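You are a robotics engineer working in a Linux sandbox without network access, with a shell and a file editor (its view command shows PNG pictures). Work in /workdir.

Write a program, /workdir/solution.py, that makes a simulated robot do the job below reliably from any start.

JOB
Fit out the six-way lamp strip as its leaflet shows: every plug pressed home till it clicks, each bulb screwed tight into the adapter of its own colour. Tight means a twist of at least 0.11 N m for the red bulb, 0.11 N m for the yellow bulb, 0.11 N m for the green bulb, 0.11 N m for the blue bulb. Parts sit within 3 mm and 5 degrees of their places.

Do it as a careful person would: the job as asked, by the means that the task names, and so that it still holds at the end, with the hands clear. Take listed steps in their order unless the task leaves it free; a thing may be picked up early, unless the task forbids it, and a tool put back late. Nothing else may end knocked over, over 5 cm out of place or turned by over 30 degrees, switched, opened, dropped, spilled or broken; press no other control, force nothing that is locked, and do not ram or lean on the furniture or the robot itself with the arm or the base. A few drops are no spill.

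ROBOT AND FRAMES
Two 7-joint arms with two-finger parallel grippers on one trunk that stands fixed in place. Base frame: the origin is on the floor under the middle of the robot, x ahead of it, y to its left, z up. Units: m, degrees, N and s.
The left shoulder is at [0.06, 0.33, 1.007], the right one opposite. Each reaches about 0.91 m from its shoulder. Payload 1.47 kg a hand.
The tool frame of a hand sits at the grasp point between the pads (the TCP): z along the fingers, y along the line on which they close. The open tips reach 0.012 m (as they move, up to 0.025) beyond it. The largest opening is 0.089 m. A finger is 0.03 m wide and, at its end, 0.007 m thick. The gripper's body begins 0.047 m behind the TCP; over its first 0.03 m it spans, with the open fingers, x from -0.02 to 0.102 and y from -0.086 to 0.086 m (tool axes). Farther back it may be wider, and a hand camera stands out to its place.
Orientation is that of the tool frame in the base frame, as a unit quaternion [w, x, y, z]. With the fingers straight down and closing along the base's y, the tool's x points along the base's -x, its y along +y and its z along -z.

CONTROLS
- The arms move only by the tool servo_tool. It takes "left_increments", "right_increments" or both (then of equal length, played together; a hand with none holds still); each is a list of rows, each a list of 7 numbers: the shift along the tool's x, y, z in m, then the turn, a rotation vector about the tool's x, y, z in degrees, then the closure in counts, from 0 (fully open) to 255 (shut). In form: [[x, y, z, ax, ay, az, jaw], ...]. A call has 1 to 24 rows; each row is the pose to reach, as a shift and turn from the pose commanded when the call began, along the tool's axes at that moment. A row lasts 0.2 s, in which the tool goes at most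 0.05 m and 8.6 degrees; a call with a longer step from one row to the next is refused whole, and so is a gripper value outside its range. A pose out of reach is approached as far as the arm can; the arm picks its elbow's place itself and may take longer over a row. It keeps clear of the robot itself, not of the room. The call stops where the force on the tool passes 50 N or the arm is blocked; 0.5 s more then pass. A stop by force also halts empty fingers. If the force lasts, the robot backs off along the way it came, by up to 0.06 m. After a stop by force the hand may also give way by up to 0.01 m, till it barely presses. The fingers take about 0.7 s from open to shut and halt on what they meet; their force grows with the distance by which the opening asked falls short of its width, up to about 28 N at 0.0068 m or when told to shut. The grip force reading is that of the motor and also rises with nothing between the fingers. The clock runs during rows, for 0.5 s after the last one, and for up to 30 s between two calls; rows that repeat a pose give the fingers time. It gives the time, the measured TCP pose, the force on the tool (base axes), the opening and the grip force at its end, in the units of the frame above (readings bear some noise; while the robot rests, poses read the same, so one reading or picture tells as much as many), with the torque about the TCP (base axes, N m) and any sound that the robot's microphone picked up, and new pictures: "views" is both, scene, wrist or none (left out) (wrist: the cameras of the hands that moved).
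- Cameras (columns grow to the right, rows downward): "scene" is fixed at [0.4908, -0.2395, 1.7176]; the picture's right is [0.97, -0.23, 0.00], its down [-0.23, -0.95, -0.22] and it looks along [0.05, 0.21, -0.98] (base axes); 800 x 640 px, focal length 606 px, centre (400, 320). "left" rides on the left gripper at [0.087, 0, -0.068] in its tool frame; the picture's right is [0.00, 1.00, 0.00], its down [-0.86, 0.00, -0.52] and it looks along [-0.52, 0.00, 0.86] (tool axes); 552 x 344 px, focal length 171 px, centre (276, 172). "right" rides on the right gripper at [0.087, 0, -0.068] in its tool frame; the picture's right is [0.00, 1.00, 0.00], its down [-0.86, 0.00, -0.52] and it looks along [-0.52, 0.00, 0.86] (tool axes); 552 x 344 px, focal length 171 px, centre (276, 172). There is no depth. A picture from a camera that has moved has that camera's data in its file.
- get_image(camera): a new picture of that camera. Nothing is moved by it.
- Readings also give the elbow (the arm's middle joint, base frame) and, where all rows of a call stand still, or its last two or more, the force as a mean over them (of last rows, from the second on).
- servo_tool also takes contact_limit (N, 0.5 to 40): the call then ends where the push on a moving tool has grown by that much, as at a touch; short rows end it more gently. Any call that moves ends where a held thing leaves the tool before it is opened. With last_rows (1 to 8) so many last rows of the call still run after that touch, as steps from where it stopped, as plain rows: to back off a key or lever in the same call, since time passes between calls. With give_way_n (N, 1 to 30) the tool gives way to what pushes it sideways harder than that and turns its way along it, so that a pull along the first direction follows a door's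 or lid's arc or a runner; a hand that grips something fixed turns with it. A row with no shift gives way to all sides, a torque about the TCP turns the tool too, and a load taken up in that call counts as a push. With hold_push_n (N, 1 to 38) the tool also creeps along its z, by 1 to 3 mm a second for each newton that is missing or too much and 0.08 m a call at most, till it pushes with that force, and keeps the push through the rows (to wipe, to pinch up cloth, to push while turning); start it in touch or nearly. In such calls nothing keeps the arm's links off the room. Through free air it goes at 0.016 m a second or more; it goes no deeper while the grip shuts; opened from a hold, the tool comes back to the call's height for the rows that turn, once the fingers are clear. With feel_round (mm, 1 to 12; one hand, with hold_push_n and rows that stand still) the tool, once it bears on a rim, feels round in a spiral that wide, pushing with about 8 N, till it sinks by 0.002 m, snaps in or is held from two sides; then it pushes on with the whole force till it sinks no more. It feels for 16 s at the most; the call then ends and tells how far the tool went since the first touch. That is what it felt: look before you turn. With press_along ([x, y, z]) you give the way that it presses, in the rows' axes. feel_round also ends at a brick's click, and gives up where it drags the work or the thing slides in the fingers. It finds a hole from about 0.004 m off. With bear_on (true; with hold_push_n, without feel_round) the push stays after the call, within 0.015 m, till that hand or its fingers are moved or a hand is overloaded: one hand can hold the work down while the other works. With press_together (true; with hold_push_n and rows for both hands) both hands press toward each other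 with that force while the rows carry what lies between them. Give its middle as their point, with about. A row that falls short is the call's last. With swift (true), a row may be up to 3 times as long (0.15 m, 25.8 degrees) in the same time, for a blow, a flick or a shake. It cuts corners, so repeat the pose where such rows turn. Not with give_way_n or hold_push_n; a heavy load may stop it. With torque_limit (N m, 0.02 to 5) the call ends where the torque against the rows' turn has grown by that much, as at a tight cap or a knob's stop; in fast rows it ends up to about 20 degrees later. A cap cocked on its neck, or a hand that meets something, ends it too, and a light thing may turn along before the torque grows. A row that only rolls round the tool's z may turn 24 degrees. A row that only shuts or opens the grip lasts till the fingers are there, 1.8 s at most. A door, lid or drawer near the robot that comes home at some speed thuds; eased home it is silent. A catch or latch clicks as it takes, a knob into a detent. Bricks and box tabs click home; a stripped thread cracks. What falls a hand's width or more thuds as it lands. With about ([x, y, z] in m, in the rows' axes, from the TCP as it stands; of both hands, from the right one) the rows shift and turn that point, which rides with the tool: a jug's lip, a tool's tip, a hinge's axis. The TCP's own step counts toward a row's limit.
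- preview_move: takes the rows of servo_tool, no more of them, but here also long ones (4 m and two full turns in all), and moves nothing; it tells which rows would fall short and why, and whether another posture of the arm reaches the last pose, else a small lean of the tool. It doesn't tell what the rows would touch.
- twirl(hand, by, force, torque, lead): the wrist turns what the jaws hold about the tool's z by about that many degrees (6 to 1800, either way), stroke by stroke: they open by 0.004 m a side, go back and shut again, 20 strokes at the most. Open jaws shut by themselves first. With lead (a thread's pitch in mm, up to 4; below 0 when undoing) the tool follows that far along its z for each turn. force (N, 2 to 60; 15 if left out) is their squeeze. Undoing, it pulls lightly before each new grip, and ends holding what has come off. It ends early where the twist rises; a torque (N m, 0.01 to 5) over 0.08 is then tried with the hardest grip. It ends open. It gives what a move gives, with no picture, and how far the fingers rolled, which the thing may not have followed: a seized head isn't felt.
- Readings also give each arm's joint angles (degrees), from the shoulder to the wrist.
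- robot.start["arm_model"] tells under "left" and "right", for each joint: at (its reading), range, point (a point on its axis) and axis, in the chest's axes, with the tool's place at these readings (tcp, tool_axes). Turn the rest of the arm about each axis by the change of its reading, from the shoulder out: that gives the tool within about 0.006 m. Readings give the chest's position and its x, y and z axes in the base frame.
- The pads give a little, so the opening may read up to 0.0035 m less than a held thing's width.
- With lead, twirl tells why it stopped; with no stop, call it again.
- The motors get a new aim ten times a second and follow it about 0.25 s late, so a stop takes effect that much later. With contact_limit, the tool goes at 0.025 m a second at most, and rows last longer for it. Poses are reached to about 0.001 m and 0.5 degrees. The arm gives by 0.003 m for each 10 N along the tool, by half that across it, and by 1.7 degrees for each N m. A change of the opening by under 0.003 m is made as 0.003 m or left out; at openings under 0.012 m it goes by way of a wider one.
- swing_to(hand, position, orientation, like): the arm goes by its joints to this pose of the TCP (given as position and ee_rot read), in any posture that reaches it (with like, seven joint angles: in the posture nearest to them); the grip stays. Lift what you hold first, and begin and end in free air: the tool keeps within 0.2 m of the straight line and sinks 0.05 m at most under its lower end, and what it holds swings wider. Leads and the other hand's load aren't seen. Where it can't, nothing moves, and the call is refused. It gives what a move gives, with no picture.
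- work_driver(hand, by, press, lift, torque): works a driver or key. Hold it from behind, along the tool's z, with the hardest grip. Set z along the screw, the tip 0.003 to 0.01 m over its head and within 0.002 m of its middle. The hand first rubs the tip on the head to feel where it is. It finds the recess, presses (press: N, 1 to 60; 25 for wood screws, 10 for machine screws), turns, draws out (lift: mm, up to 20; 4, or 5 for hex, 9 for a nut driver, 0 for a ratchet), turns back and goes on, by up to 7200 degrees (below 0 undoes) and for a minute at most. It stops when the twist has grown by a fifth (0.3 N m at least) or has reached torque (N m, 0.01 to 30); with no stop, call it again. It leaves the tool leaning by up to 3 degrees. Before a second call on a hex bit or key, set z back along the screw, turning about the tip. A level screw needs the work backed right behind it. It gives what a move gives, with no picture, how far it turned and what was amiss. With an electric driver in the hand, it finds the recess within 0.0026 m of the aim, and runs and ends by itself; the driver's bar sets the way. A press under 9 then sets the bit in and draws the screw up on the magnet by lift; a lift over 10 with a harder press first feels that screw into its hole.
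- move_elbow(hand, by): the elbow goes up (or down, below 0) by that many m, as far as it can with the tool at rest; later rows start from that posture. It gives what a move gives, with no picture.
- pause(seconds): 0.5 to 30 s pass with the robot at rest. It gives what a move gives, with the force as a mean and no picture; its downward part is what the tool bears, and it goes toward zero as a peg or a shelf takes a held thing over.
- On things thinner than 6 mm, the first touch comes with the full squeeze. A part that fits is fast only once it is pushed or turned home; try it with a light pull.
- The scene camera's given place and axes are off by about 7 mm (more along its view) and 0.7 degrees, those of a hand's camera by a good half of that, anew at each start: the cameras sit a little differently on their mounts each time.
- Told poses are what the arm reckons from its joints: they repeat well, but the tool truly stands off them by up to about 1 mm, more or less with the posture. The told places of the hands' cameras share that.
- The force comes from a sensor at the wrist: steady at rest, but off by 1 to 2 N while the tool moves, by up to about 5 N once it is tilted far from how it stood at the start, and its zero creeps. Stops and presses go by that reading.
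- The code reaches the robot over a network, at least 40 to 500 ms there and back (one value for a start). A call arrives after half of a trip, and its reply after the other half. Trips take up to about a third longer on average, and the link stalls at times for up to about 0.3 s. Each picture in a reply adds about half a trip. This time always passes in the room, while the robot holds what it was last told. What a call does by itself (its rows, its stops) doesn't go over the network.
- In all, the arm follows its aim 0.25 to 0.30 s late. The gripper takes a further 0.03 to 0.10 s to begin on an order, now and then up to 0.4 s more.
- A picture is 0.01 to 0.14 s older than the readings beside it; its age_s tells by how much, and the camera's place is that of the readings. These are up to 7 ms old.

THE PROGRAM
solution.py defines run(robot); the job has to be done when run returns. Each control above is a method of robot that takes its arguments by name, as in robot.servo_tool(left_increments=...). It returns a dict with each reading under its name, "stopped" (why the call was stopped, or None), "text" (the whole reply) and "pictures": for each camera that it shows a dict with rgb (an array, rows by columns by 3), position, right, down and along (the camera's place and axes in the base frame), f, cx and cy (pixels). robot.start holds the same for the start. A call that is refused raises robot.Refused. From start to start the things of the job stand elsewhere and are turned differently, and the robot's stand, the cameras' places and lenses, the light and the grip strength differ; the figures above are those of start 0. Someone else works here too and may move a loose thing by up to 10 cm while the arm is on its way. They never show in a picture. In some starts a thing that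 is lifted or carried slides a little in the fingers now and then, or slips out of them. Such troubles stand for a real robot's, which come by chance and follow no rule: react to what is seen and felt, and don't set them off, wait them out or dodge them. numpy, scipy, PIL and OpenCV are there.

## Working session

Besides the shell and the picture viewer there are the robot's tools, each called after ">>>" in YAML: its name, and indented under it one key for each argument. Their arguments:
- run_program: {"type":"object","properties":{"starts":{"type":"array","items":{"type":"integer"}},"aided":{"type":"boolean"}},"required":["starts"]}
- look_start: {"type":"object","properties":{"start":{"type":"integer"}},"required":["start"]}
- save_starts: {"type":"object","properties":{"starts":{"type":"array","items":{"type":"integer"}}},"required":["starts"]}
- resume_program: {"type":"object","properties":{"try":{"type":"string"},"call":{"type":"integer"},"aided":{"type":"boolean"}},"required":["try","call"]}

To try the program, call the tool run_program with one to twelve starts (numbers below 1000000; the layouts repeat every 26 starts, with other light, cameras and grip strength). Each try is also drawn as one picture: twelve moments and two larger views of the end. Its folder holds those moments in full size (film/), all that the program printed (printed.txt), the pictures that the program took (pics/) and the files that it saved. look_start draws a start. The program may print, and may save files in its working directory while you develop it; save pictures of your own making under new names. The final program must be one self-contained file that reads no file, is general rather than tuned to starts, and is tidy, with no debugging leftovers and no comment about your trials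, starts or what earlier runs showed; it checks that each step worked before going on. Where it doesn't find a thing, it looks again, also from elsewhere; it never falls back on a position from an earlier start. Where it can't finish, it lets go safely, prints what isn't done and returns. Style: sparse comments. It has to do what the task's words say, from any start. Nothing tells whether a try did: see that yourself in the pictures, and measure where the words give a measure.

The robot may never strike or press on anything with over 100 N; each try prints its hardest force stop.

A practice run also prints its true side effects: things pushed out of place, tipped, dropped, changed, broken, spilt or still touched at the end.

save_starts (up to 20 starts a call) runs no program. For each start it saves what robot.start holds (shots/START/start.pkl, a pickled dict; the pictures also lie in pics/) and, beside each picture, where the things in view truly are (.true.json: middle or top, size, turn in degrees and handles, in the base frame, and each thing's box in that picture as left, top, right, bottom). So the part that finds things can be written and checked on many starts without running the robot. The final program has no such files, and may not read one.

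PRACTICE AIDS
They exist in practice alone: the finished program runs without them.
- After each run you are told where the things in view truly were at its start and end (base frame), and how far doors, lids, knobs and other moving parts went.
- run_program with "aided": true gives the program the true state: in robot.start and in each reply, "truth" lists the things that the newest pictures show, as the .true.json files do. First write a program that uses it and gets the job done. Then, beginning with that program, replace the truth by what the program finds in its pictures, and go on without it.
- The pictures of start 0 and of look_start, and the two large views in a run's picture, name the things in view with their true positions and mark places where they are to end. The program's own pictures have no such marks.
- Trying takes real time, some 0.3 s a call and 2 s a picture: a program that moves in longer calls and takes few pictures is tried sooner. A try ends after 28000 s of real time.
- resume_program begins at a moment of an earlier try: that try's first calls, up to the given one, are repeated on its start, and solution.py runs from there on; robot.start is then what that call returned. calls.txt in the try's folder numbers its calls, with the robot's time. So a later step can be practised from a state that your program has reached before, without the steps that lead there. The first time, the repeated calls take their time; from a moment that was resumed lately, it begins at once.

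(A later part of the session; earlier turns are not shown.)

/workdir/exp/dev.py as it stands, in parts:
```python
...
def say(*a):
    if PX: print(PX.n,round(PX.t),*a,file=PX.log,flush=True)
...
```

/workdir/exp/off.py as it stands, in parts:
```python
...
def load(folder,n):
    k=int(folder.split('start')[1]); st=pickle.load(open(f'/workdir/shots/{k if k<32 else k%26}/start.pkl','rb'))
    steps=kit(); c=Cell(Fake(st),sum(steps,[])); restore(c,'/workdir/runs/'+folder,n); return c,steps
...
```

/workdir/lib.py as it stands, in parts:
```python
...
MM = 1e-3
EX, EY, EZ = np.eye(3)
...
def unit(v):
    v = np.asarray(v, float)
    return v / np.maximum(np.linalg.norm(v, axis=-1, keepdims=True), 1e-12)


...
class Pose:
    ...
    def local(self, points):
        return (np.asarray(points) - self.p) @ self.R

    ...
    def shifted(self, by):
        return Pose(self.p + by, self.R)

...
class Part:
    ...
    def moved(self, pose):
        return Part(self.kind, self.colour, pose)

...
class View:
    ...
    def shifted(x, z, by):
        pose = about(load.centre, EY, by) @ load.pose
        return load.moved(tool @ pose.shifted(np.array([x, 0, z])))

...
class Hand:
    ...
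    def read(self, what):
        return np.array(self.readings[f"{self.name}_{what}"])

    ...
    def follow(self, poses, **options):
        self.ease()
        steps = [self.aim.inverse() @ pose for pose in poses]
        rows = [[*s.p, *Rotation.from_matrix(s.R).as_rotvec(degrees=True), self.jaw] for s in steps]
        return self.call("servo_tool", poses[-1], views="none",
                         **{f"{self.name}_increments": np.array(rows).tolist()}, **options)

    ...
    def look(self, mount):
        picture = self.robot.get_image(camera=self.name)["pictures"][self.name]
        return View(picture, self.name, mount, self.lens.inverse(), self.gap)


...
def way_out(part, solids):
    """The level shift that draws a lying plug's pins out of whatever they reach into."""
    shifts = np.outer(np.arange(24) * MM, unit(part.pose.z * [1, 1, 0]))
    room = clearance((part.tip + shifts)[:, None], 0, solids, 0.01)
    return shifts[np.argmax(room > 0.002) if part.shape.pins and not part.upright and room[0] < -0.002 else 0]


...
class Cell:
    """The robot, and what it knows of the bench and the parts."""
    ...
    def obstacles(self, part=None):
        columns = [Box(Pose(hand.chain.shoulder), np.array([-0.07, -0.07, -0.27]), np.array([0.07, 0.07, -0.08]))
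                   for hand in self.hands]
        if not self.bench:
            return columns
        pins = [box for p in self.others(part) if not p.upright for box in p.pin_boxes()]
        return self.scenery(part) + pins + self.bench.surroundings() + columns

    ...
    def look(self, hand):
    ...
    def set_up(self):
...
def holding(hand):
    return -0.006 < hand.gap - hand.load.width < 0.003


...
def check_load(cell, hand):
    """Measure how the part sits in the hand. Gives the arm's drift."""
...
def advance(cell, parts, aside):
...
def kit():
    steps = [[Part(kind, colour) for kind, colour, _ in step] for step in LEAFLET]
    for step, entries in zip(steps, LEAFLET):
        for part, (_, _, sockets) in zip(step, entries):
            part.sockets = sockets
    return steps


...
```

```bash
cd /workdir && cat src/h_cell.py; cat exp/dev.py; cat lf.sh lg.sh
```

```text
# ---------------------------------------------------------------- looking and moving about

DOWN = np.diag([-1.0, 1, -1])


class Cell:
    """The robot, and what it knows of the bench and the parts."""

    def __init__(self, robot, parts):
        self.robot, self.parts = robot, parts
        self.readings = dict(robot.start)
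        self.hands = [Hand(robot, name, self.readings) for name in ("left", "right")]
        self.mounts = {camera: np.zeros(6) for camera in ("left", "right", "scene")}
        self.bench, self.fitted = None, []
        self.views, self.gauge_views = [], []
        self.random = np.random.default_rng(0)

    def others(self, part=None):
        return [p for p in self.parts if p.pose and p is not part]

    def adapter(self, bulb):
        return next(p for p in self.parts if p.kind == "adapter" and p.colour == bulb.colour)

    def scenery(self, part=None):
        return self.bench.fixtures() + self.others(part)

    def obstacles(self, part=None):
        columns = [Box(Pose(hand.chain.shoulder), np.array([-0.07, -0.07, -0.27]), np.array([0.07, 0.07, -0.08]))
                   for hand in self.hands]
        if not self.bench:
            return columns
        pins = [box for p in self.others(part) if not p.upright for box in p.pin_boxes()]
        return self.scenery(part) + pins + self.bench.surroundings() + columns

    def take_turn(self, hand):
        """Only one arm is over the bench at a time."""
        for other in self.hands:
            if other is not hand:
                self.park(other)

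    def get_clear(self, hand, body):
        """Rise straight up from between things, so that the arm may swing."""
        rises = np.arange(0, 0.121, 0.01)
        room = body.room(hand.pose.p + np.outer(rises, EZ), [hand.pose.R] * len(rises), self.obstacles(), 0.02)
        if rise := rises[np.argmax(room > 0.006)]:
            hand.rise(rise)

    def go(self, hand, posture):
        body = Body(hand.gap, hand.load)
        self.get_clear(hand, body)
        for stride, rise in ((np.inf, 0), (1.0, 0), (0.7, 0.08)):
            route = hand.chain.route(hand.q, posture, body, self.obstacles(), bool(hand.load), stride, rise)
            if route is None:
                break
            with suppress(NoWay):
                for hop in route:
                    hand.swing(hop)
                return
        raise NoWay("no clear way for the arm")

    def go_to_any(self, hand, poses, costs=0.0, then=None):
        poses = list(poses)
        q, cost = hand.chain.postures([(pose, pose) for pose in poses], hand.q, self.obstacles())
        cost += effort(hand.q, q) + np.reshape(costs, (-1, 1)) + (0 if then is None else effort(q, then))
        for k in np.argsort(cost, axis=None)[:5]:
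            if np.isfinite(cost.flat[k]):
                with suppress(NoWay):
                    return self.go(hand, q.reshape(-1, 7)[k])
        raise NoWay("out of the arm's reach")

    def park(self, hand):
        if not hand.parked:
            side = np.sign(hand.chain.shoulder[1])
            spot = hand.chain.shoulder + 0.33 * heading(88 * side) + 0.09 * EZ
            self.go_to_any(hand, [Pose(spot, turn(EZ, 88 * side + by) @ DOWN) for by in range(-120, 121, 60)])
            hand.parked = True

    def aim_camera(self, hand, target, spots, then=None):
        """Bring the hand's camera to one of the spots, with the target in view above the fingers."""
        sight = hand.lens.R @ unit([0, -0.25, 1])
        held = along(hand.lens.p, sight).inverse()
        poses = [along(spot, target - spot) @ level(0, 0, 0, roll) @ held for spot in spots for roll in range(0, 360, 30)]
        room = Body(hand.gap).room([p.p for p in poses], [p.R for p in poses], self.obstacles(), 0.02)
        clear = np.flatnonzero(room > 0.012)
        if not len(clear):
            raise NoWay("no room for the camera")
        self.take_turn(hand)
        self.go_to_any(hand, [poses[k] for k in clear], 0.25 * (clear // 12), then)

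    def look_down(self, hand, target):
        inward = unit((hand.chain.shoulder - target) * [1, 1, 0])
        self.aim_camera(hand, target, [target + 0.24 * EZ + back * inward for back in (0.02, 0.08, 0.14)])

    def look(self, hand):
        view = hand.look(self.mounts[hand.name])
        held = [hand.load.moved(view.tool @ hand.load.pose)] if hand.load else []
        fit_bench([view], self.bench, self.mounts, self.others() + held, reaches=(4, 3, 2, 1.5, 1.5), free="arm")
        if view.matches < 15:
            view.place(self.mounts[hand.name])
        self.views = self.views[-3:] + [view]
        return view

    def overview(self):
        for hand in self.hands:
            self.park(hand)
        return View(self.robot.get_image(camera="scene")["pictures"]["scene"], "scene", self.mounts["scene"])

    def sightings(self):
        """Pictures to seek the bench in: the scene camera's, then those of each hand held high."""
        for _ in range(2):
            yield self.overview()
        for ahead, hand in product((0.1, 0.25), self.hands):
            spot = hand.chain.shoulder * [1, 0.4, 1] + [0.33, 0, 0.2]
            with suppress(NoWay):
                self.aim_camera(hand, spot + [ahead, 0, -0.45], [spot])
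                yield hand.look(self.mounts[hand.name])

    def set_up(self):
        for hand in self.hands:
            hand.jaw = 0.0
            hand.rise(max(hand.chain.shoulder[2] + 0.08 - hand.pose.p[2], 0))
        for view in self.sightings():
            if view.camera == "scene":
                self.gauge_views = [view]
            self.bench = find_bench(view)
            if self.bench:
                with suppress(Setback):
                    self.gauge(min(self.hands, key=lambda hand: np.linalg.norm(hand.chain.shoulder - self.bench.rack.p)))
                    break
        else:
            raise Setback("the rack and the strip are not in sight")
        self.recognise(self.gauge_views, self.parts)
        self.search()

    def gauge(self, hand):
        """Fit the bench and the cameras' mounts to pictures of the bench between the wide open fingers."""
        if any(view.camera == hand.name for view in self.gauge_views):
            return
        hand.set_gap(FULL_GAP)
        first, views = len(self.gauge_views) == 1, []
        ends = sorted((-0.1, 0.1), key=lambda x: np.linalg.norm(self.bench.rack.at([x, 0, 0]) - hand.pose.p))
        for x, y in ((ends[0], 0.07), (ends[1], 0.07), (0, 0.14), (ends[0], 0.14), (0, 0.02)):
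            with suppress(NoWay):
                self.look_down(hand, self.bench.rack.at([x, y, 0]))
                views.append(hand.look(self.mounts[hand.name]))
            if len(views) > 1:
                mounts = {**self.mounts, hand.name: seek_fingers(views)}
                bench = shift_bench(views, self.bench) if first else self.bench
                bench, mounts = fit_bench(views, bench, mounts, self.others(), reaches=(9, 7, 5, 3, 2, 1.5))
                if sum(v.matches for v in views) > 100 and np.max([v.finger_matches for v in views], 0).min() > 0.6:
                    break
        else:
            raise Setback("the hand's camera does not make out the bench and the fingers")
        if first:
            told = self.gauge_views[0].told
            mounts["scene"] = (told.inverse() @ bench.strip @ self.bench.strip.inverse() @ told).as_nudge()
        self.gauge_views += views
        self.bench, self.mounts = fit_bench(self.gauge_views, bench, mounts, self.others(), reaches=(6, 4, 3, 2, 1.5, 1.5))
        self.views = views

    def keyed_sites(self):
        """Places where a plug's pins can only stand one way."""
        return ([self.bench.rack @ Pose(p) for p in SLOTS]
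                + [self.bench.strip @ level(*(p - depth * EZ), SOCKET_TURN) for p in SOCKETS for depth in (0.004, SOCKET_DEPTH)])

    def sites(self, part):
        """Places made for a part to stand in."""
        if part.shape.pins:
            return self.keyed_sites() + [self.bench.rack @ Pose(p) for p in HOLES]
        return ([self.bench.rack @ Pose(p - HOLE_DEPTH * EZ) for p in HOLES]
                + [p.mouth(turned) for p in self.fitted if p.kind == "adapter" for turned in (0, 360, THREAD_TURN)])

    def recognise(self, views, wanted, near=None):
        """Place the wanted parts by these pictures, the surest first, no two in one spot."""
        settled = [p for p in self.others() if p not in wanted]
        solids, options = self.bench.fixtures() + settled, {}
        for part in wanted:
            if part.name not in options:
                options[part.name] = [c for v in views for c in candidates(v, part, self.bench, settled, self.sites(part), near)]
            options[part.name] += [part] * bool(part.pose)
        found = [refine(views, c, self.bench, solids) for guesses in options.values() for c in distinct(guesses, 9)]
        before = {part: part.pose for part in wanted}
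        for part in wanted:
            part.pose = None
        for best in sorted(found, key=lambda c: -c.score):
            free = [p for p in wanted if p.name == best.name and not p.pose]
            if free and best.score > 0.45 and not any(clash(best, p) for p in self.others()):
                part = min(free, key=lambda p: np.linalg.norm(before[p].p - best.pose.p) if before[p] else 1)
                self.settle(part, best.pose, before[part])

    def settle(self, part, pose, before):
        """Take a new pose for the part, keeping what is still known of its pins."""
        keyed = [site for site in self.keyed_sites() if same_place(site, pose)]
        if not (before and same_place(before, pose)):
            part.inspected = part.pins_known = False
        if keyed or part.pins_known:
            pose, part.pins_known = along(pose.p, pose.z, (keyed[0] if keyed else before).R[:, 0]), True
        part.pose = pose

    def survey(self):
        """Find all loose parts anew."""
        self.views = []
        self.recognise([self.overview()], [p for p in self.parts if p not in self.fitted])
        self.search()

    def search(self):
        """Look for missing parts with the hands' cameras."""
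        for x, y in ((-0.2, -0.05), (0.2, -0.05), (0.17, 0.15), (-0.17, 0.15)):
            missing = [p for p in self.parts if not p.pose]
            target = self.bench.rack.at([x, y, 0])
            hand = min(self.hands, key=lambda hand: np.linalg.norm(hand.chain.shoulder - target))
            if missing:
                self.gauge(hand)
                with suppress(NoWay):
                    self.look_down(hand, target)
                    self.recognise([self.look(hand)], missing)

    def review(self, part):
        """Refit the part and its neighbours to the latest pictures; raise if one of them has gone."""
        for p in self.others():
            if p in self.fitted or np.linalg.norm(p.centre - part.centre) > 0.15:
                continue
            solids = self.scenery(p)
            if in_sight(self.views[-1], p, solids) > (0.4 if p is part else 0.8):
                found = refine(self.views, p, self.bench, solids)
                if not is_there(self.views[-1], found, solids):
                    raise Setback(f"the {p.name} is not where it was")
                p.pose = found.pose

    def inspect(self, hand, part, then):
        """Look closely at a part from two sides, which for a lying plug also shows how its pins are turned."""
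        target = part.pose.at((0.015 if part.shape.pins else 0.04) * EZ)
        inward = unit((hand.chain.shoulder - target) * [1, 1, 0])
        footward = inward if part.upright else -unit(part.pose.z * [1, 1, 0])
        side = np.cross(EZ, footward)
        self.views = []
        for sign in sorted((-1, 1), key=lambda s: -s * side @ (hand.pose.p - target)):
            ways = [EZ + 0.35 * sign * side + 0.35 * part.shape.pins * footward + lean * inward for lean in (0, 0.3, 0.6)]
            spots = [target + (far + 0.03 * part.upright) * unit(way) for way in ways for far in (0.14, 0.18)]
            self.aim_camera(hand, target, sorted(spots, key=lambda s: self.hidden(s, part)), then)
            self.look(hand)
        expected = part.pose
        self.recognise(self.views, [part], part.centre)
        if not part.pose:
            raise Setback(f"the {part.name} is not where it was")
        self.review(part)
        part.inspected = np.linalg.norm(part.pose.p - expected.p) < 0.025
        if part.shape.pins and not part.upright:
            part.pose, part.pins_known = pin_turn(self.views, part, self.scenery(part))[0], True

    def hidden(self, eye, part):
        line = np.linspace(part.pose.at(part.shape.foot / 2 * EZ), eye, 20)
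        return clearance(line, 0, self.scenery(part), 0.005) < 0.002
import pickle,time,os
np.set_printoptions(precision=1,suppress=True,linewidth=250)
class Proxy:
    def __init__(s,r,n=0): s.r=r; s.n=n; s.start=r.start; s.Refused=r.Refused; s.t=0; s.truth=None; s.log=open('log.txt','w'); s.pics=open('pics.pkl','wb')
    def __getattr__(s,k):
        def f(**a):
            try: o=getattr(s.r,k)(**a)
            except s.r.Refused as e: say('REFUSED',k,a.get('hand'),np.rint(a.get('like',[])).astype(int),np.array(a.get('position',[]))*1e3,str(e)[:20]); raise
            s.n+=1
            if k=='get_image': s.truth=o.get('truth'); s.pic=o['pictures'][a['camera']]; return o
            s.t=o['t']; h=a.get('hand') or [x for x in a if 'incr' in x][0].split('_')[0]
            ex=[l[:170].replace('the commanded pose is now the measured one','').replace('the force on the tool changed by as much as was asked','force') for l in o['text'].split('\n') if not l.startswith(('t:','left','right','chest'))]
            opt={x:v for x,v in a.items() if x in('contact_limit','hold_push_n','torque_limit','feel_round','swift')}
            print('    ',s.n,o['t'],h[0],k[:5],len(a.get(h+'_increments',[])),*opt.items(),np.array(o[h+'_position'])*1e3,'g',round(o[h+'_finger_gap']*1e3,1),'F',o[h+'_force'],'T',o[h+'_wrist_torque'],np.rint(o[h+'_joint angles']).astype(int) if k=='swing_to' else '',*ex,file=s.log,flush=True)
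            return o
        return f
PX=None
def say(*a):
    if PX: print(PX.n,round(PX.t),*a,file=PX.log,flush=True)
def tname(p): return 'dome night light' if p.kind=='night light' else f'{p.colour} bulb'+' adapter'*(p.kind=='adapter')
def err(p,pose=None):
    pose=pose or p.pose; m=pose.at(EZ*(p.shape.top+p.shape.foot)/2); T=[t for t in (PX.truth or []) if t['name']==tname(p)]
    s=f'{p.name} {m*1e3} tilt {angle_between(pose.z,EZ):.0f}'
    if not T: return s
    t=min(T,key=lambda t:np.linalg.norm(m-t['centre']))
    return s+f' ERR {(m-t["centre"])*1e3} tilt {t["tilt"]} yaw {t["yaw"]} pins {bearing(pose.R[:,0]):.0f}/{np.degrees(np.arcsin(pose.R[2,0])):.0f}'
def hook(owner,name,before=None,after=None):
    f=getattr(owner,name) if owner else globals()[name]
    def g(*a,**k):
        if before: before(*a,**k)
        t=time.process_time()
        try: r=f(*a,**k)
        except Setback as e:
            if not hasattr(e,'told'): e.told=1; say('SETBACK',e)
            raise
        if after: after(r,time.process_time()-t,*a,**k)
        return r
    setattr(owner,name,g) if owner else globals().__setitem__(name,g)
def state(c): return dict(bench=c.bench,mounts=c.mounts,parts=[(p.pose,p.tries,p in c.fitted) for p in c.parts],gauged=[v.camera for v in c.gauge_views],hands=[(h.aim,h.jaw,h.load and (h.load.kind,h.load.colour,h.load.pose),h.parked,h.lens) for h in c.hands],flags=[(p.inspected,p.pins_known,p.rests) for p in c.parts],held=[h.part and c.parts.index(h.part) for h in c.hands])
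def plain(x):
    if isinstance(x,Pose): return {'P':(x.p,x.R)}
    if isinstance(x,Bench): return {'B':(plain(x.rack),plain(x.strip))}
    if isinstance(x,dict): return {k:plain(v) for k,v in x.items()}
    if isinstance(x,(list,tuple)): return [plain(v) for v in x]
    return x
def unplain(x):
    if isinstance(x,dict): return Pose(*x['P']) if 'P' in x else Bench(*map(unplain,x['B'])) if 'B' in x else {k:unplain(v) for k,v in x.items()}
    return [unplain(v) for v in x] if isinstance(x,list) else x
def keep(c,v): pickle.dump(dict(n=PX.n,pic=PX.pic,cam=v.camera,gap=v.gap,truth=PX.truth,state=plain(state(c))),PX.pics); PX.pics.flush()
def checkpoint(c,*a,**k):
    pickle.dump((plain(state(c)),c.readings|{'pictures':{}},[{k:plain(x) for k,x in v.__dict__.items() if k not in('screens','masks')}|{'rgb':v.rgb.astype(np.float16)} for v in c.gauge_views] if not os.path.exists('g%d'%len(c.gauge_views)) else None),open(f'cp{PX.n}.pkl','wb')); open('g%d'%len(c.gauge_views),'a').write(f'{PX.n} '); say('== checkpoint')
def restore(c,folder,n):
    st,rd,gv=pickle.load(open(f'{folder}/cp{n}.pkl','rb')); st=unplain(st)
    gv=gv or pickle.load(open(f'{folder}/cp%s.pkl'%open(f'{folder}/g%d'%len(st['gauged'])).read().split()[0],'rb'))[2]
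    c.bench,c.mounts=st['bench'],st['mounts']; c.readings.update(rd)
    for d in gv:
        v=View.__new__(View); v.__dict__.update(unplain(d)); v.rgb=v.rgb.astype(np.float32); v.masks={}; v.glare=np.float32(getattr(v,'glare',0*v.rgb[...,0])); v.screens=gripper_boxes(v.tool,v.gap,False) if v.tool else []; c.gauge_views.append(v)
    for p,(pose,tries,f) in zip(c.parts,st['parts']):
        p.pose,p.tries=pose,tries
        if f: c.fitted.append(p)
    for p,f in zip(c.parts,st.get('flags',[])): p.inspected,p.pins_known,p.rests=f
    for h,(aim,jaw,load,parked,lens) in zip(c.hands,st['hands']): h.aim,h.jaw,h.load,h.parked,h.lens=aim,jaw,load and Part(*load),parked,lens
    for h,k in zip(c.hands,st.get('held',[None,None])): h.part=None if k is None else c.parts[k]
def slant(pl): z=pl.tool.R.T@pl.part.pose.z; return round(np.degrees(np.arctan2(z[0],-z[2])))
def hold(pl): l=pl.part.moved(pl.tool.inverse()@pl.part.pose); return ('END' if l.endwise else f'sl{slant(pl)} d{(tip_reach(2*l.shape.radius)-l.centre[2])*1e3:.0f}')+f' op{pl.opening*1e3:.0f}'
def install():
    hook(Cell,'look',after=lambda v,t,c,h:(keep(c,v),say(' look',v.matches,'drift',(v.drift.at(v.tool.at([0,0,.06]))-v.tool.at([0,0,.06]))*1e3)))
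    hook(Cell,'overview',after=lambda v,t,c:keep(c,v))
    hook(Cell,'gauge',after=lambda r,t,c,h:t>.05 and say('gauge',h.name,c.bench.rack.p*1e3,round(bearing(c.bench.rack.R[:,0]),2),c.bench.rack.local(c.bench.strip.p)*1e3,c.mounts[h.name]*1e3,[v.matches for v in c.gauge_views],f'{t:.1f}s'))
    hook(Cell,'recognise',after=lambda r,t,c,v,w,*a:[say('  found',err(p) if p.pose else p.name+' MISSING') for p in w]+[say(f'  {t:.1f}s')])
    hook(Cell,'review',after=lambda r,t,c,p:say(' review',err(p)))
    hook(Cell,'inspect',after=lambda r,t,c,h,p,q:say(' inspect',err(p)))
    hook(Cell,'go'); hook(Cell,'survey')
    hook(None,'next_move',after=lambda r,t,c,p,a:say('plan',(r[1].__name__ if r[1] else 'screw'),r[0].goal.sweep,r[0].part.name,r[0].hand.name,'cost %.2f'%r[0].cost,'slant',slant(r[0]),'roll %.0f'%np.degrees(np.arcsin(r[0].tool.R[2,1])),'open %.0f'%(r[0].opening*1e3),f'{t:.1f}s'))
    hook(None,'check_load',after=lambda v,t,c,h:say(' load',h.load.centre*1e3,h.load.pose.z*57.3,err(h.load,v@c.views[-1].tool@h.load.pose)))
    hook(None,'lower',after=lambda r,t,*a:say(' lower -> %.1f'%(r*1e3)))
    hook(None,'advance',before=checkpoint)
    hook(None,'pick',before=lambda c,p:say('NOTE pick',p.part.name,p.hand.name,'cost %.2f'%p.cost,hold(p),'->%.0f'%(p.goal.depth*1e3)))
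    hook(None,'boxed_in',after=lambda r,t,c:say('NOTE boxed',[p.name for p in r],f'{t:.0f}s'))
    hook(None,'recover',before=checkpoint)
    hook(Turner,'tighten',after=lambda r,t,s:say(' tighten',r,'%.3f'%s.twist()))
    hook(Turner,'run_down',after=lambda r,t,s,p:say(' run_down',r,'%.3f'%s.twist()))
    hook(None,'screw_in',after=lambda r,t,c,p:say('NOTE screwed',p.part.name,round(p.part.turned),'sw',p.goal.sweep,'sl',SL[0],(p.part.pose.p-c.adapter(p.part).mouth(720).p)*1e3),before=lambda c,p:SL.__setitem__(0,slant(p)))
    hook(Turner,'release',after=lambda r,t,s:say(' NOTE bore %.3f'%r if r>.1 else ' bore %.3f'%r,'at %.0f'%s.angle))
SL=[0]
real_run=run
def run(robot):
    global PX
    install()
    if RESUME:
        robot.start['pictures']=pickle.load(open('/workdir/shots/0/start.pkl','rb'))['pictures']
        st,rd,_=pickle.load(open('/workdir/runs/%s/cp%d.pkl'%RESUME,'rb')); robot.start.update({k:v for k,v in rd.items() if k not in robot.start})
        PX=Proxy(robot,RESUME[1]); steps=kit(); cell=Cell(PX,sum(steps,[])); restore(cell,'/workdir/runs/'+RESUME[0],RESUME[1]); ONWARD(cell,steps)
    else:
        PX=Proxy(robot); FROM_START(PX)
RESUME=None; FROM_START=real_run; ONWARD=work
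#!/bin/bash
# full log from call $2 (to $3)
sed -E 's/the commanded pose.*//; s/stopped in row/STOP/; s/ \((left|right) hand\)//; s/the torque grew by the amount asked/torque/; s/\(.(contact_limit|hold_push_n|torque_limit|feel_round)., ([0-9.]+)\)/\1=\2/g; s/contact_limit/cl/; s/hold_push_n/push/; s/torque_limit/tl/; s/^ +//; s/, /,/g; s/  +/ /g' runs/$1/log.txt | awk -v a=${2:-0} -v b=${3:-99999} '$1>=a && $1<=b' | cut -c1-${W:-170}
#!/bin/bash
# terse log: plans, setbacks, odd calls
for d in "$@"; do echo "## $d"; grep -E "plan |SETBACK|REFUSED|MISSING|heard|NOTE" $d/log.txt | sed -E 's/\[[^]]*\] g/g/; s/ T \[[^]]*\]//; s/cost /c/; s/slant /sl/; s/roll /ro/; s/open /op/' | cut -c1-150 | awk '{k=$3 $4 $5 $6 $7; if(k!=l||$3!="plan")print; l=k}'; done
```

```bash
cd /workdir && W=190 ./lf.sh 036_start71 200 218; echo ......; W=190 ./lf.sh 036_start71 286 302; echo .....; W=190 ./lf.sh 036_start71 478 500
```

```text
200 424.5 l servo 10 push=1 [711.1 17.6 807.2] g 40.4 F [0.8,-0.6,0.9] T [0.01,-0.03,-0.09] 
201 425.6 l servo 1 [710.8 17.8 806.6] g 48.4 F [0.1,-0.2,-0.2] T [0.02,0.02,0.01] 
202 427.0 l servo 3 [710.4 17.8 854.3] g 48.4 F [-0.2,-0.5,-0.1] T [0.06,-0.03,0.02] 
202 427 == checkpoint
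202 427 plan stand_up 0 yellow adapter left cost 3.31 slant 66 roll -10 open 49 9.9s
203 438.5 l swing 0 [562.6 100.3 853.8] g 48.4 F [0.1,-0.6,0.1] T [0.09,0.01,-0.03] [ 22 28 -2 97 13 63 -14]
204 439.5 l swing 0 [563. 99.9 823.5] g 48.4 F [0.1,-0.5,-0.1] T [0.06,0.0,-0.01] [ 22 31 -2 98 13 60 -15]
205 440 look 113 drift [-0.4 0.8 0. ]
206 442.7 l swing 0 [559.4 45.2 823.3] g 48.4 F [0.1,-0.2,-0.1] T [0.02,0.01,0.02] [ 28 24 0 114 13 31 79]
207 443 look 94 drift [-0.5 0. 0.1]
207 443 found yellow adapter [584.4 67.2 754. ] tilt 92 ERR [ 0.4 0.2 -2. ] tilt 97 yaw -163.0 pins -48/0
207 443 0.5s
207 443 review yellow adapter [584.4 67.2 754. ] tilt 92 ERR [ 0.4 0.2 -2. ] tilt 97 yaw -163.0 pins -48/0
207 443 inspect yellow adapter [584.4 67.2 754. ] tilt 92 ERR [ 0.4 0.2 -2. ] tilt 97 yaw -163.0 pins 138/76
207 443 NOTE pick yellow adapter left cost 3.37 sl66 d6 op46 ->19
208 450.4 l servo 1 [559.4 45.2 823.3] g 45.2 F [-0.2,-0.3,-0.1] T [0.04,-0.02,0.02] 
209 453.8 l swing 0 [545. 42.8 816.1] g 45.2 F [0.3,0.4,-0.1] T [-0.05,0.03,-0.01] [ 65 26 -32 119 -6 25 -44]
210 455.5 l swing 0 [541.1 42.3 813.5] g 45.2 F [0.0,0.2,0.1] T [-0.03,0.0,-0.01] [ 75 29 -40 121 -14 23 -83]
211 456 look 30 drift [0.5 0.4 0.6]
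211 456 review yellow adapter [584.7 67.4 754.5] tilt 92 ERR [ 0.7 0.4 -1.5] tilt 97 yaw -163.0 pins 141/76
212 459.2 l servo 12 cl=6 [561.4 50. 768.1] g 45.2 F [0.0,0.5,-0.1] T [-0.08,-0.01,-0.03] 
213 460.8 l servo 1 [561.3 50.1 768.2] g 40.4 F [0.2,0.5,0.0] T [-0.08,0.02,-0.02] 
214 462.2 l servo 5 cl=6 [560.7 50.1 768.5] g 40.4 F [0.6,0.6,0.2] T [-0.04,0.05,0.01] STOP 3: force; 
215 463.6 l servo 5 cl=7 [560.7 49.4 777.5] g 40.4 F [-0.2,0.3,-0.2] T [-0.06,0.01,-0.03] STOP 2: force; 
216 464.9 l servo 2 [560.7 49.7 808.4] g 0.0 F [0.4,0.3,0.2] T [-0.06,0.06,-0.01] STOP 2: the held thing left the tool; 
216 465 SETBACK the yellow adapter slipped from the fingers
216 465 == checkpoint
217 466.6 l swing 0 [457.2 278.1 895.1] g 0.0 F [-0.3,-0.2,0.0] T [0.03,-0.06,-0.01] [ 43 -5 -31 133 -13 57 -72]
218 469.4 l swing 0 [ 70.8 659.4 1097.2] g 0.0 F [0.1,-0.3,-0.3] T [0.04,0.02,0.0] [-49 -34 -27 122 -15 89 -44]
......
286 627 look 106 drift [-0.4 0.2 -0. ]
287 629.9 l swing 0 [553.7 70.7 831.5] g 48.4 F [0.0,-0.7,-0.4] T [0.12,0.0,0.0] [28 32 -2 95 5 62 24]
288 630 look 130 drift [-0.3 0.4 0.3]
288 630 found yellow adapter [583.1 68.7 753.6] tilt 92 ERR [ 0.1 -0.3 -1.4] tilt 98 yaw 138.0 pins -47/-0
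288 630 0.6s
288 630 review yellow adapter [583.2 68.7 753.7] tilt 92 ERR [ 0.2 -0.3 -1.3] tilt 98 yaw 138.0 pins -47/-0
288 630 inspect yellow adapter [583.2 68.7 753.7] tilt 92 ERR [ 0.2 -0.3 -1.3] tilt 98 yaw 138.0 pins -50/59
288 630 NOTE pick yellow adapter left cost 3.51 sl66 d7 op49 ->19
289 637.1 l servo 1 [553.8 70.6 831.6] g 48.4 F [-0.2,-0.8,-0.2] T [0.12,-0.04,-0.01] 
290 639.6 l swing 0 [543.8 51.6 819.5] g 48.4 F [0.0,-0.1,-0.5] T [0.02,-0.03,0.01] [ 66 29 -35 113 4 38 -56]
291 641.2 l swing 0 [539.7 42.5 813.1] g 48.4 F [-0.2,0.1,-0.3] T [-0.01,-0.04,0.01] [ 85 35 -50 121 3 23 -94]
292 641 look 28 drift [0.8 0.1 0.8]
292 641 review yellow adapter [583.4 68.9 754.3] tilt 92 ERR [ 0.4 -0.1 -0.7] tilt 98 yaw 138.0 pins -51/59
293 645.0 l servo 12 cl=6 [559.9 51.8 768. ] g 48.4 F [0.1,-0.2,-0.1] T [0.02,0.0,0.04] 
294 646.1 l servo 1 [560. 51.7 768.2] g 41.3 F [0.3,-0.2,-0.2] T [0.0,0.0,0.03] 
295 647.5 l servo 5 cl=6 [558.6 51.6 768.3] g 41.3 F [0.6,0.0,0.0] T [0.02,0.01,0.02] STOP 4: force; 
296 649.6 l servo 5 cl=7 [560.6 53.8 793.4] g 40.8 F [-0.7,0.3,-0.3] T [0.15,-0.06,0.2] STOP 5: force; 
297 650.6 l servo 1 [560.3 54.8 795.2] g 40.8 F [14.1,-2.5,-23.8] T [-0.28,0.14,0.26] 
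298 651 look 19 drift [0.6 0.4 0.7]
298 651 load [-3.8 -0.3 12.5] [ 51.3 -0. -25.6] yellow adapter [583.7 72.8 785.8] tilt 89 ERR [0.7 1.8 9.8] tilt 73 yaw 118.0 pins -46/59
299 652.4 l servo 2 [557.5 51.5 826.9] g 0.0 F [0.3,0.0,-0.3] T [0.0,0.02,0.02] STOP 2: the held thing left the tool; 
300 654.4 l swing 0 [555.1 21.1 857.5] g 0.0 F [-0.3,-0.4,-0.3] T [0.04,-0.02,0.06] [ 67 21 -34 131 -3 -3 -54]
301 656.3 l swing 0 [551.6 -24.1 856. ] g 0.0 F [0.1,-0.7,-0.2] T [0.03,0.04,0.09] [ 38 34 0 134 3 -52 -1]
302 657.3 l swing 0 [551.8 -24.3 835.5] g 0.0 F [0.5,-0.9,-0.3] T [0.04,0.06,0.1] [ 37 38 0 133 3 -54 -1]
302 657 SETBACK the yellow adapter slipped from the fingers
302 657 == checkpoint
.....
478 1042.1 r swing 0 [561.7 48.2 837.5] g 0.0 F [-0.1,0.4,-0.4] T [-0.05,-0.01,0.02] [ 51 41 -16 82 5 61 -15] stops so far: 1,the hardest at 54 N
479 1043.2 r swing 0 [560.5 49.7 837.7] g 0.0 F [-0.1,0.3,0.0] T [-0.03,-0.01,0.02] [ 64 42 -30 85 6 57 -25] stops so far: 1,the hardest at 54 N
480 1043 look 70 drift [-0. 0.1 0.1]
480 1043 found yellow adapter [585.5 70.6 777.7] tilt 101 ERR [ 1.5 0.6 -0.3] tilt 104 yaw 153.0 pins -43/1
480 1043 1.4s
480 1043 review yellow adapter [585.5 70.6 777.7] tilt 101 ERR [ 1.5 0.6 -0.3] tilt 104 yaw 153.0 pins -43/1
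480 1043 inspect yellow adapter [585.5 70.6 777.7] tilt 101 ERR [ 1.5 0.6 -0.3] tilt 104 yaw 153.0 pins 152/53
480 1043 NOTE pick yellow adapter left cost 2.08 sl102 d7 op53 ->14
481 1052.9 r swing 0 [ 310.9 -445.7 993. ] g 0.0 F [0.0,0.6,-0.4] T [-0.05,0.04,0.04] [ -6 -14 -19 125 0 97 -40] stops so far: 1,the hardest at 54 N
482 1055.1 r swing 0 [ 70.8 -660. 1097.2] g 0.0 F [0.1,-0.1,-0.5] T [0.02,0.01,0.01] [-63 -30 -18 122 -9 87 -50] stops so far: 1,the hardest at 54 N
483 1057.2 l servo 1 [ 71.3 659.2 1097.2] g 53.2 F [-0.3,-0.9,-0.3] T [0.14,-0.04,0.02] stops so far: 1,the hardest at 54 N
484 1059.3 l swing 0 [361.9 417.1 968.9] g 53.2 F [-0.3,-0.9,-0.5] T [0.14,-0.01,-0.03] [ -16 -10 -1 126 0 87 -109] stops so far: 1,the hardest at 54 N
485 1060.8 l swing 0 [543.9 133. 866.5] g 53.2 F [-0.9,-1.0,-0.7] T [0.14,-0.12,0.01] [ 18 21 4 105 0 61 -106] stops so far: 1,the hardest at 54 N
486 1061.9 l swing 0 [572.1 56.3 840.7] g 53.2 F [-0.2,-1.0,-0.1] T [0.14,-0.02,0.02] [ 28 29 0 98 1 53 -106] stops so far: 1,the hardest at 54 N
487 1062 look 69 drift [ 0.3 0.3 -0.3]
487 1062 review yellow adapter [585.3 70.5 777.5] tilt 101 ERR [ 1.3 0.5 -0.5] tilt 104 yaw 153.0 pins 152/52
488 1065.7 l servo 12 cl=6 [571.5 55.7 791.1] g 53.2 F [-0.4,-0.7,-0.3] T [0.09,-0.05,0.03] stops so far: 1,the hardest at 54 N
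489 1066.8 l servo 1 [570.8 55.9 791.2] g 40.8 F [-2.8,0.2,1.0] T [0.23,0.06,-0.05] stops so far: 1,the hardest at 54 N
490 1068.2 l servo 4 cl=6 [570.8 56. 791.3] g 40.8 F [-0.3,0.2,-0.1] T [0.18,0.07,-0.1] stops so far: 1,the hardest at 54 N STOP 4: force; 
491 1070.5 l servo 5 cl=7 [570.3 54.6 831.3] g 40.8 F [-2.1,-2.5,-1.7] T [0.04,0.0,0.01] stops so far: 1,the hardest at 54 N
492 1070 look 60 drift [0.7 0.5 0. ]
492 1070 load [-0.3 -0. 19.3] [55.7 0. 13.6] yellow adapter [584.3 68.9 816.6] tilt 103 ERR [ 1.3 0.9 -2.4] tilt 109 yaw 159.0 pins 154/52
493 1072.2 l servo 2 [570.9 55.7 851.1] g 40.8 F [0.0,-0.6,-0.6] T [0.07,0.01,0.02] stops so far: 1,the hardest at 54 N
494 1074.9 l swing 0 [503.9 14.5 848.2] g 40.8 F [-0.2,-1.0,-0.8] T [0.13,-0.02,0.05] [ 28 16 5 122 15 31 -23] stops so far: 1,the hardest at 54 N
495 1075.9 l swing 0 [505. 14.1 818. ] g 40.8 F [-0.4,-1.0,-0.3] T [0.15,-0.03,0.06] [ 26 20 8 122 14 27 -23] stops so far: 1,the hardest at 54 N
496 1076 look 63 drift [0.2 0.6 0. ]
496 1076 load [ 0.7 0.1 18.9] [54.7 0.1 17.2] yellow adapter [492.9 22.9 801.3] tilt 94 ERR [-1.1 -1.1 -0.7] tilt 95 yaw -128.0 pins -129/60
497 1079.0 l servo 13 cl=3 [502.9 15.1 792.2] g 40.8 F [-0.3,-0.7,0.0] T [0.1,-0.04,0.06] stops so far: 1,the hardest at 54 N STOP 10: force; 
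497 1079 lower -> 0.0
498 1080.6 l servo 1 [502.9 15.1 792.2] g 48.4 F [-0.6,-0.9,-0.4] T [0.11,-0.07,0.07] stops so far: 1,the hardest at 54 N
499 1081.9 l servo 3 [502.6 15.4 840.1] g 48.4 F [-0.5,-1.1,-0.2] T [0.15,-0.05,0.08] stops so far: 1,the hardest at 54 N
499 1082 == checkpoint
499 1082 plan stand_up 0 yellow adapter right cost 4.61 slant 66 roll 0 open 53 1.1s
500 1085.3 l swing 0 [285.2 458. 994.2] g 48.4 F [-0.3,-1.0,-0.2] T [0.14,-0.02,0.02] [-36 -32 2 140 6 85 -44] stops so far: 1,the hardest at 54 N
```

```bash
cd /workdir && cat src/e_arm.py; cat exp/off.py; cat exp/t45.py exp/t46.py exp/t25.py
```

```text
# ---------------------------------------------------------------- arms

# Balls round the links at zero angles: the joint they follow, ahead of and above the shoulder, radius.
LINK_BALLS = np.array([(0, 0, -0.2, 0.065), (0, 0, -0.1, 0.065), (0, 0, 0, 0.075), (2, 0, 0.1, 0.065),
                       (2, 0, 0.2, 0.06), (3, 0.05, 0.29, 0.075), (4, -0.01, 0.36, 0.055), (4, -0.025, 0.44, 0.05),
                       (5, -0.025, 0.52, 0.055), (5, -0.025, 0.61, 0.07), (6, -0.1, 0.62, 0.05),
                       (6, -0.1, 0.68, 0.047), (7, -0.1, 0.76, 0.06), (7, -0.1, 0.84, 0.055), (7, -0.19, 0.8, 0.035)])
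ARM_BALLS = 12
# The other arm's root while it is parked: toward the middle and above its shoulder.
PARKED_BALLS = np.array([(0, -0.1), (0, 0), (0.05, 0.09), (0.095, 0.18), (0.095, 0.28)])


class Chain:
    """The kinematics of one arm, for many postures at once."""

    def __init__(self, start, hand):
        model = start["arm_model"][hand]
        chest = Pose(start["chest position"], np.transpose(start["chest axes"]))
        self.at = np.radians(model["at"])
        self.low, self.high = np.radians(model["range"]).T
        self.pivots, self.axes = chest.at(model["point"]), unit(model["axis"]) @ chest.R.T
        self.end = chest @ Pose(model["tcp"], Rotation.from_matrix(np.transpose(model["tool_axes"])).as_matrix())
        self.crosses = np.cross(np.eye(3), self.axes[:, None])
        self.shoulder, self.random = self.pivots[1], np.random.default_rng(0)
        self.neighbour = self.shoulder * [1, -1, 1] + PARKED_BALLS @ [np.sign(self.shoulder[1]) * EY, EZ]
        self.owners, self.radii = LINK_BALLS[:, 0].astype(int), LINK_BALLS[:, 3]
        R, t = (a[0, self.owners] for a in self.links(np.zeros((1, 7))))
        self.centres = np.einsum("kij,ki->kj", R, self.shoulder + LINK_BALLS[:, 1:3] @ [EX, EZ] - t)

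    def links(self, q):
        R, t = np.zeros((len(q), 8, 3, 3)), np.zeros((len(q), 8, 3))
        R[:, 0] = np.eye(3)
        for i, (K, pivot) in enumerate(zip(self.crosses, self.pivots)):
            by = (q[:, i] - self.at[i])[:, None, None]
            R[:, i + 1] = R[:, i] @ (np.eye(3) + np.sin(by) * K + (1 - np.cos(by)) * (K @ K))
            t[:, i + 1] = t[:, i] + (R[:, i] - R[:, i + 1]) @ pivot
        return R, t

    def tool(self, q):
        """Place, axes and Jacobian of the tool. A shift of 0.25 m counts like a turn of one radian."""
        R, t = self.links(q)
        p = R[:, 7] @ self.end.p + t[:, 7]
        axes, pivots = (np.einsum("nkij,kj->nki", R[:, :7], v) for v in (self.axes, self.pivots))
        return p, R[:, 7] @ self.end.R, np.concatenate([4 * np.cross(axes, p[:, None] - pivots - t[:, :7]), axes], 2)

    def balls(self, q):
        R, t = (a[:, self.owners] for a in self.links(q))
        return np.einsum("nkij,kj->nki", R, self.centres) + t

    def solve(self, p, R, q, rounds=30):
        """Postures near q that reach p and, unless it is None, R; and which of them do."""
        for _ in range(rounds):
            at, axes, J = self.tool(q)
            error = 4 * (p - at)
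            if R is not None:
                M = R @ axes.transpose(0, 2, 1)
                sine = (M[:, [2, 0, 1], [1, 2, 0]] - M[:, [1, 2, 0], [2, 0, 1]]) / 2
                angle = np.arctan2(np.linalg.norm(sine, axis=1), (np.trace(M, axis1=1, axis2=2) - 1) / 2)
                error = np.c_[error, unit(sine) * angle[:, None]]
            J = J[..., :error.shape[1]]
            step = (J @ np.linalg.solve(J.transpose(0, 2, 1) @ J + 0.002 * np.eye(J.shape[2]), error[..., None]))[..., 0]
            q = np.clip(q + step / np.maximum(1, np.abs(step).max(1, keepdims=True) / 0.5),
                        self.low + 0.1, self.high - 0.1)
        return q, np.linalg.norm(error, axis=1) < 0.003

    def room(self, q, solids):
        """How far the links stay from the solids, and the hand and wrist from the roots of both arms."""
        balls = self.balls(q)
        own = np.linalg.norm(balls[:, 9:, None] - balls[:, None, :5], axis=3) - self.radii[9:, None] - self.radii[:5]
        other = np.linalg.norm(balls[:, 8:, None] - self.neighbour, axis=3) - self.radii[8:, None] - 0.07
        return np.min([own.min((1, 2)) - 0.018, other.min((1, 2)) - 0.055,
                       clearance(balls[:, 3:ARM_BALLS], self.radii[3:ARM_BALLS], solids, 0.03)], 0)

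    def strain(self, q):
        """A cost for postures near the joints' ends, near a singularity, or with the elbow swung out."""
        slack = np.minimum(q - self.low, self.high - q)
        ease = np.linalg.svd(self.tool(q)[2], compute_uv=False)[:, -1]
        return (12 * (np.maximum(0.5 - slack, 0) ** 2).sum(1) + 60 * np.maximum(0.3 - ease, 0) ** 2
                + 0.4 * q[:, 2] ** 2)

    def postures(self, stations, near, solids, seeds=12):
        """For stations (hover pose, working pose, further poses): postures at the hover pose and their costs."""
        hover, work, *further = ([np.repeat([getattr(pose, k) for pose in poses], seeds, 0) for k in "pR"]
                                 for poses in zip(*stations))
        out = work[0] - self.shoulder
        q = self.random.uniform([-0.5, -0.2, -0.7, 1, -2.6, -1, -2.7], [0.5, 0.8, 0.7, 2.2, 2.6, 1.8, 2.7], (len(out), 7))
        q[:, 0] += np.arctan2(out[:, 1], out[:, 0]) * np.sign(self.axes[0, 2])
        q[1::2, 4] /= 4
        q[::seeds] = near
        q, fine = self.solve(*work, q, 25)
        cost, room = self.strain(q), self.room(q, solids)
        for p, R in (*further, hover):
            moved, reached = self.solve(p, R, q, 8)
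            fine &= reached
            change = np.abs(moved - q).max(1) - np.linalg.norm(R - work[1], axis=(1, 2))
            cost = np.maximum(cost, self.strain(moved) + 3 * np.maximum(change - 0.5, 0))
            room = np.minimum(room, self.room(moved, solids))
        cost = np.where(fine & (room > 0.004), cost + 2 * shortfall(room, 0.025), np.inf)
        return moved.reshape(-1, seeds, 7), cost.reshape(-1, seeds)

    def passable(self, first, last, body, solids, margin, ceiling, stride):
        q = np.linspace(first, last, 3 + int(np.abs(last - first).max() / 0.06))
        p, R, _ = self.tool(q)
        stray = np.linalg.norm(np.cross(p - p[0], unit(p[-1] - p[0])), axis=1).max()
        return (np.abs(last - first).max() < stride and stray < (0.15 if np.isinf(ceiling) else 0.05)
                and p[:, 2].max() < ceiling and p[:, 2].min() > p[[0, -1], 2].min() - 0.035
                and self.room(q, solids).min() > min(0.004, self.room(q[:1], solids)[0] - 0.002)
                and body.room(p, R, solids, 0.02).min() > margin)

    def route(self, first, last, body, solids, keep_low, stride=np.inf, least_rise=0.0):
        """Postures to swing through from first to last, as few and as low as can be, or None."""
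        p, R, _ = self.tool(np.array([first, last]))
        room = body.room(p, R, solids, 0.02).min()
        margin = min(0.012, room - 0.3 * abs(room) - 0.1 * MM)
        count = 3 + int(max(np.abs(last - first).max() / 0.45, np.linalg.norm(p[1] - p[0]) / 0.1))
        out = (p - self.shoulder) * [1, 1, 0]
        bow = np.linspace(*np.linalg.norm(out, axis=1), count)[:, None] * heading(np.linspace(*map(bearing, out), count))
        for rise, bend in product(least_rise + np.array([0, 0.03, 0.06, 0.1, 0.16, 0.24, 0.32]), (0.3, 1, -0.4)):
            line = (1 - bend) * np.linspace(*p, count) + bend * (self.shoulder + bow)
            line[:, 2] = np.maximum(np.linspace(*p[:, 2], count), p[:, 2].min() + rise)
            ends = self.solve(line[[0, -1]], R, np.array([first, last]), 12)[0]
            path = np.vstack([first, self.solve(line, None, np.linspace(*ends, count), 12)[0], last])
            ceiling, hops = line[:, 2].max() + 0.04 if keep_low else np.inf, [0]
            while hops[-1] is not None and hops[-1] < len(path) - 1:
                hops.append(next((k for k in range(len(path) - 1, hops[-1], -1) if self.passable(
                    path[hops[-1]], path[k], body, solids, margin, ceiling, stride)), None))
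            if hops[-1] is not None:
                return path[hops[1:]]
        return None


def effort(first, last):
    change = np.abs(last - first)
    return 0.15 * change.max(-1) + 0.05 * change.sum(-1) + 0.25 * change[..., 4]
import sys,json,pickle,time,os; sys.path.insert(0,'/workdir')
exec(open('/workdir/lib.py').read()); exec(open('/workdir/exp/dev.py').read())
from PIL import Image
from mont import mont
class Fake:
    Refused=KeyError
    def __init__(s,st): s.start=st
def load(folder,n):
    k=int(folder.split('start')[1]); st=pickle.load(open(f'/workdir/shots/{k if k<32 else k%26}/start.pkl','rb'))
    steps=kit(); c=Cell(Fake(st),sum(steps,[])); restore(c,'/workdir/runs/'+folder,n); return c,steps
def show(pl): return f'{pl.hand.name[0]} c{pl.cost:.1f} sl{slant(pl)} ro{np.degrees(np.arcsin(pl.tool.R[2,1])):.0f} op{pl.opening*1e3:.0f}' if pl else 'NONE'
def pics(folder):
    f=open(f'/workdir/runs/{folder}/pics.pkl','rb'); out=[]
    while True:
        try: out.append(pickle.load(f))
        except EOFError: return out
_st=pickle.load(open('/workdir/shots/0/start.pkl','rb')); LENS=Hand(Fake(_st),'left',_st).lens
def rec(r):
    S=unplain(r['state']); v=View(r['pic'],r['cam'],S['mounts'][r['cam']],LENS.inverse() if r['cam']!='scene' else None,r['gap'])
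    parts=[p.moved(x[0]) for p,x in zip(sum(kit(),[]),S['parts']) if x[0]]; L=None
    if v.tool:
        fit_bench([v],S['bench'],S['mounts'],parts,reaches=(4,3,2,1.5,1.5),free='arm')
        L=S['hands'][r['cam']=='right'][2]; L=L and Part(*L)
    return v,S,parts,L
import glob,re
SETUP={k:(f'028_start{k}' if os.path.exists(f'/workdir/runs/028_start{k}') else f'027_start{k}' if 7<=k<=18 else f'024_start{k}') for k in range(26)}
def first(folder): return min(int(re.findall(r'cp(\d+)',f)[0]) for f in glob.glob(f'/workdir/runs/{folder}/cp*.pkl'))
def setup(k): return load(SETUP[k],first(SETUP[k]))
def truth(k):
    d=json.load(open(f'/workdir/shots/{k}/pics/000_scene.true.json')); return d if isinstance(d,list) else d.get('things',d)
from off import *
f=sys.argv[1]; ims=[]
for r in pics(f)[:1]:
    v=View(r['pic'],'scene'); print(r['n'],v.told.p,v.f,find_bench(v))
    c,_=load(f,first(f)); print(c.mounts['scene']*1e3)
    im=np.array(r['pic']['rgb']).copy()
    for q in v.project(c.bench.edges()[0]): cv2.circle(im,tuple(np.rint(q).astype(int).tolist()),0,(255,0,255),-1)
    ims+=[im,np.uint8(np.repeat(v.mask('wood')[...,None],3,2)*255)]
Image.fromarray(mont(ims,2)).save('/workdir/tmp/a.png')
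from off import *
rows=[]
for k in sorted(int(x) for x in os.listdir('/workdir/shots')):
    st=pickle.load(open(f'/workdir/shots/{k}/start.pkl','rb')); p=st['pictures']['scene']; rows.append((k,p,st['pictures']['left']))
for f in sorted(glob.glob('/workdir/runs/03[0-6]_*')):
    try: r=pickle.load(open(f+'/pics.pkl','rb'))
    except: continue
    if r['cam']=='scene': rows.append((int(f.split('start')[1]),r['pic'],None))
seen=set()
for k,p,l in sorted(rows,key=lambda r:r[0]):
    if k in seen: continue
    seen.add(k); a=np.array(p['along']); P=np.array(p['position']); d=(P[2]-.75)/-a[2]
    print(f'{k}:d{d:.1f} t{angle_between(a,-EZ):.0f} f{p["f"]:.0f} {1e3*d/p["f"]:.1f}mm',end=' | ')
# offline: recognise on set-up views for layouts; report errors
from off import *
import builtins
def views(k):
    c,steps=setup(k); 
    r=[r for r in pics(SETUP[k]) if r['cam']=='scene'][0]; c.gauge_views[0].glare=View(r['pic'],'scene').glare
    for v in c.gauge_views: v.glare=np.float32(v.glare)
    return c
def report(k,c,tag=''):
    T=truth(k); bad=[]
    for p in c.parts:
        if not p.pose: bad.append(p.name+' MISSING'); continue
        m=p.pose.at(EZ*(p.shape.top+p.shape.foot)/2); t=min([t for t in T if t['name']==tname(p)],key=lambda t:np.linalg.norm(m-t['centre']))
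        e=(m-t['centre'])*1e3; tl=angle_between(p.pose.z,EZ)
        if np.abs(e).max()>4 or abs(tl-t['tilt'])>10: bad.append(f"{p.name} {np.rint(e)} tilt {tl:.0f}/{t['tilt']}")
    print(k,tag,'; '.join(bad),flush=True)
if __name__=='__main__':
  for k in map(int,sys.argv[1:]):
    c=views(k)
    for p in c.parts: p.pose=None
    c.recognise(c.gauge_views,c.parts); report(k,c,'all  ')
    for p in c.parts: p.pose=None
    c.recognise(c.gauge_views[:1],c.parts); report(k,c,'scene')
```

```bash
cd /workdir && cat exp/e41.py exp/e40.py; cat build.py; cat > exp/e42.py <<'EOF'
def lift(cell, hand):
    part, start = hand.load.moved(hand.pose @ hand.load.pose), hand.aim
    draw = way_out(part, cell.obstacles())
    say('NOTE draw', draw*1e3, cell.bench.rack.local(part.tip)*1e3)
    for t in np.arange(2, 19, 2):
        hand.follow([start.shifted(unit(draw) * t * MM)]*3)
        hand.aim = start.shifted(unit(draw) * t * MM)
        if np.linalg.norm(hand.read('force'))>30 or not holding(hand): break
    cell.look(hand)
    low = hand.aim
    for t in np.arange(2, 41, 4):
        hand.follow([low.shifted(EZ * t * MM)]*3)
        if np.linalg.norm(hand.read('force'))>15 or not holding(hand): break
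    check_load(cell,hand)
    raise KeyError
def FROM_START(robot):
    steps = kit(); cell = Cell(robot, sum(steps, [])); cell.set_up()
    part=[p for p in cell.parts if p.name=='yellow adapter'][0]
    try: advance(cell,[part],True)
    except KeyError: pass
EOF
python3 build.py exp/dev.py exp/e42.py
```

```text
_fb=find_bench
def find_bench(v):
    b=_fb(v); say('NOTE bench',v.camera,b and b.rack.p*1e3,b and round(bearing(b.rack.R[:,0])))
    return None if v.camera=='scene' else b
def FROM_START(r):
    steps=kit(); c=Cell(r,sum(steps,[])); c.set_up(); say('NOTE done',c.bench.rack.p*1e3,[p.name for p in c.parts if not p.pose])
RESUME=('031_start70',563)
import glob,sys
parts=sorted(glob.glob('/workdir/src/[a-y]_*.py'))
txt='\n\n'.join(open(p).read().rstrip()+'\n' for p in parts)
open('/workdir/lib.py','w').write(txt)
extra=''.join('\n\n'+open(p).read() for p in sys.argv[1:])
open('/workdir/solution.py','w').write(txt+extra)
```

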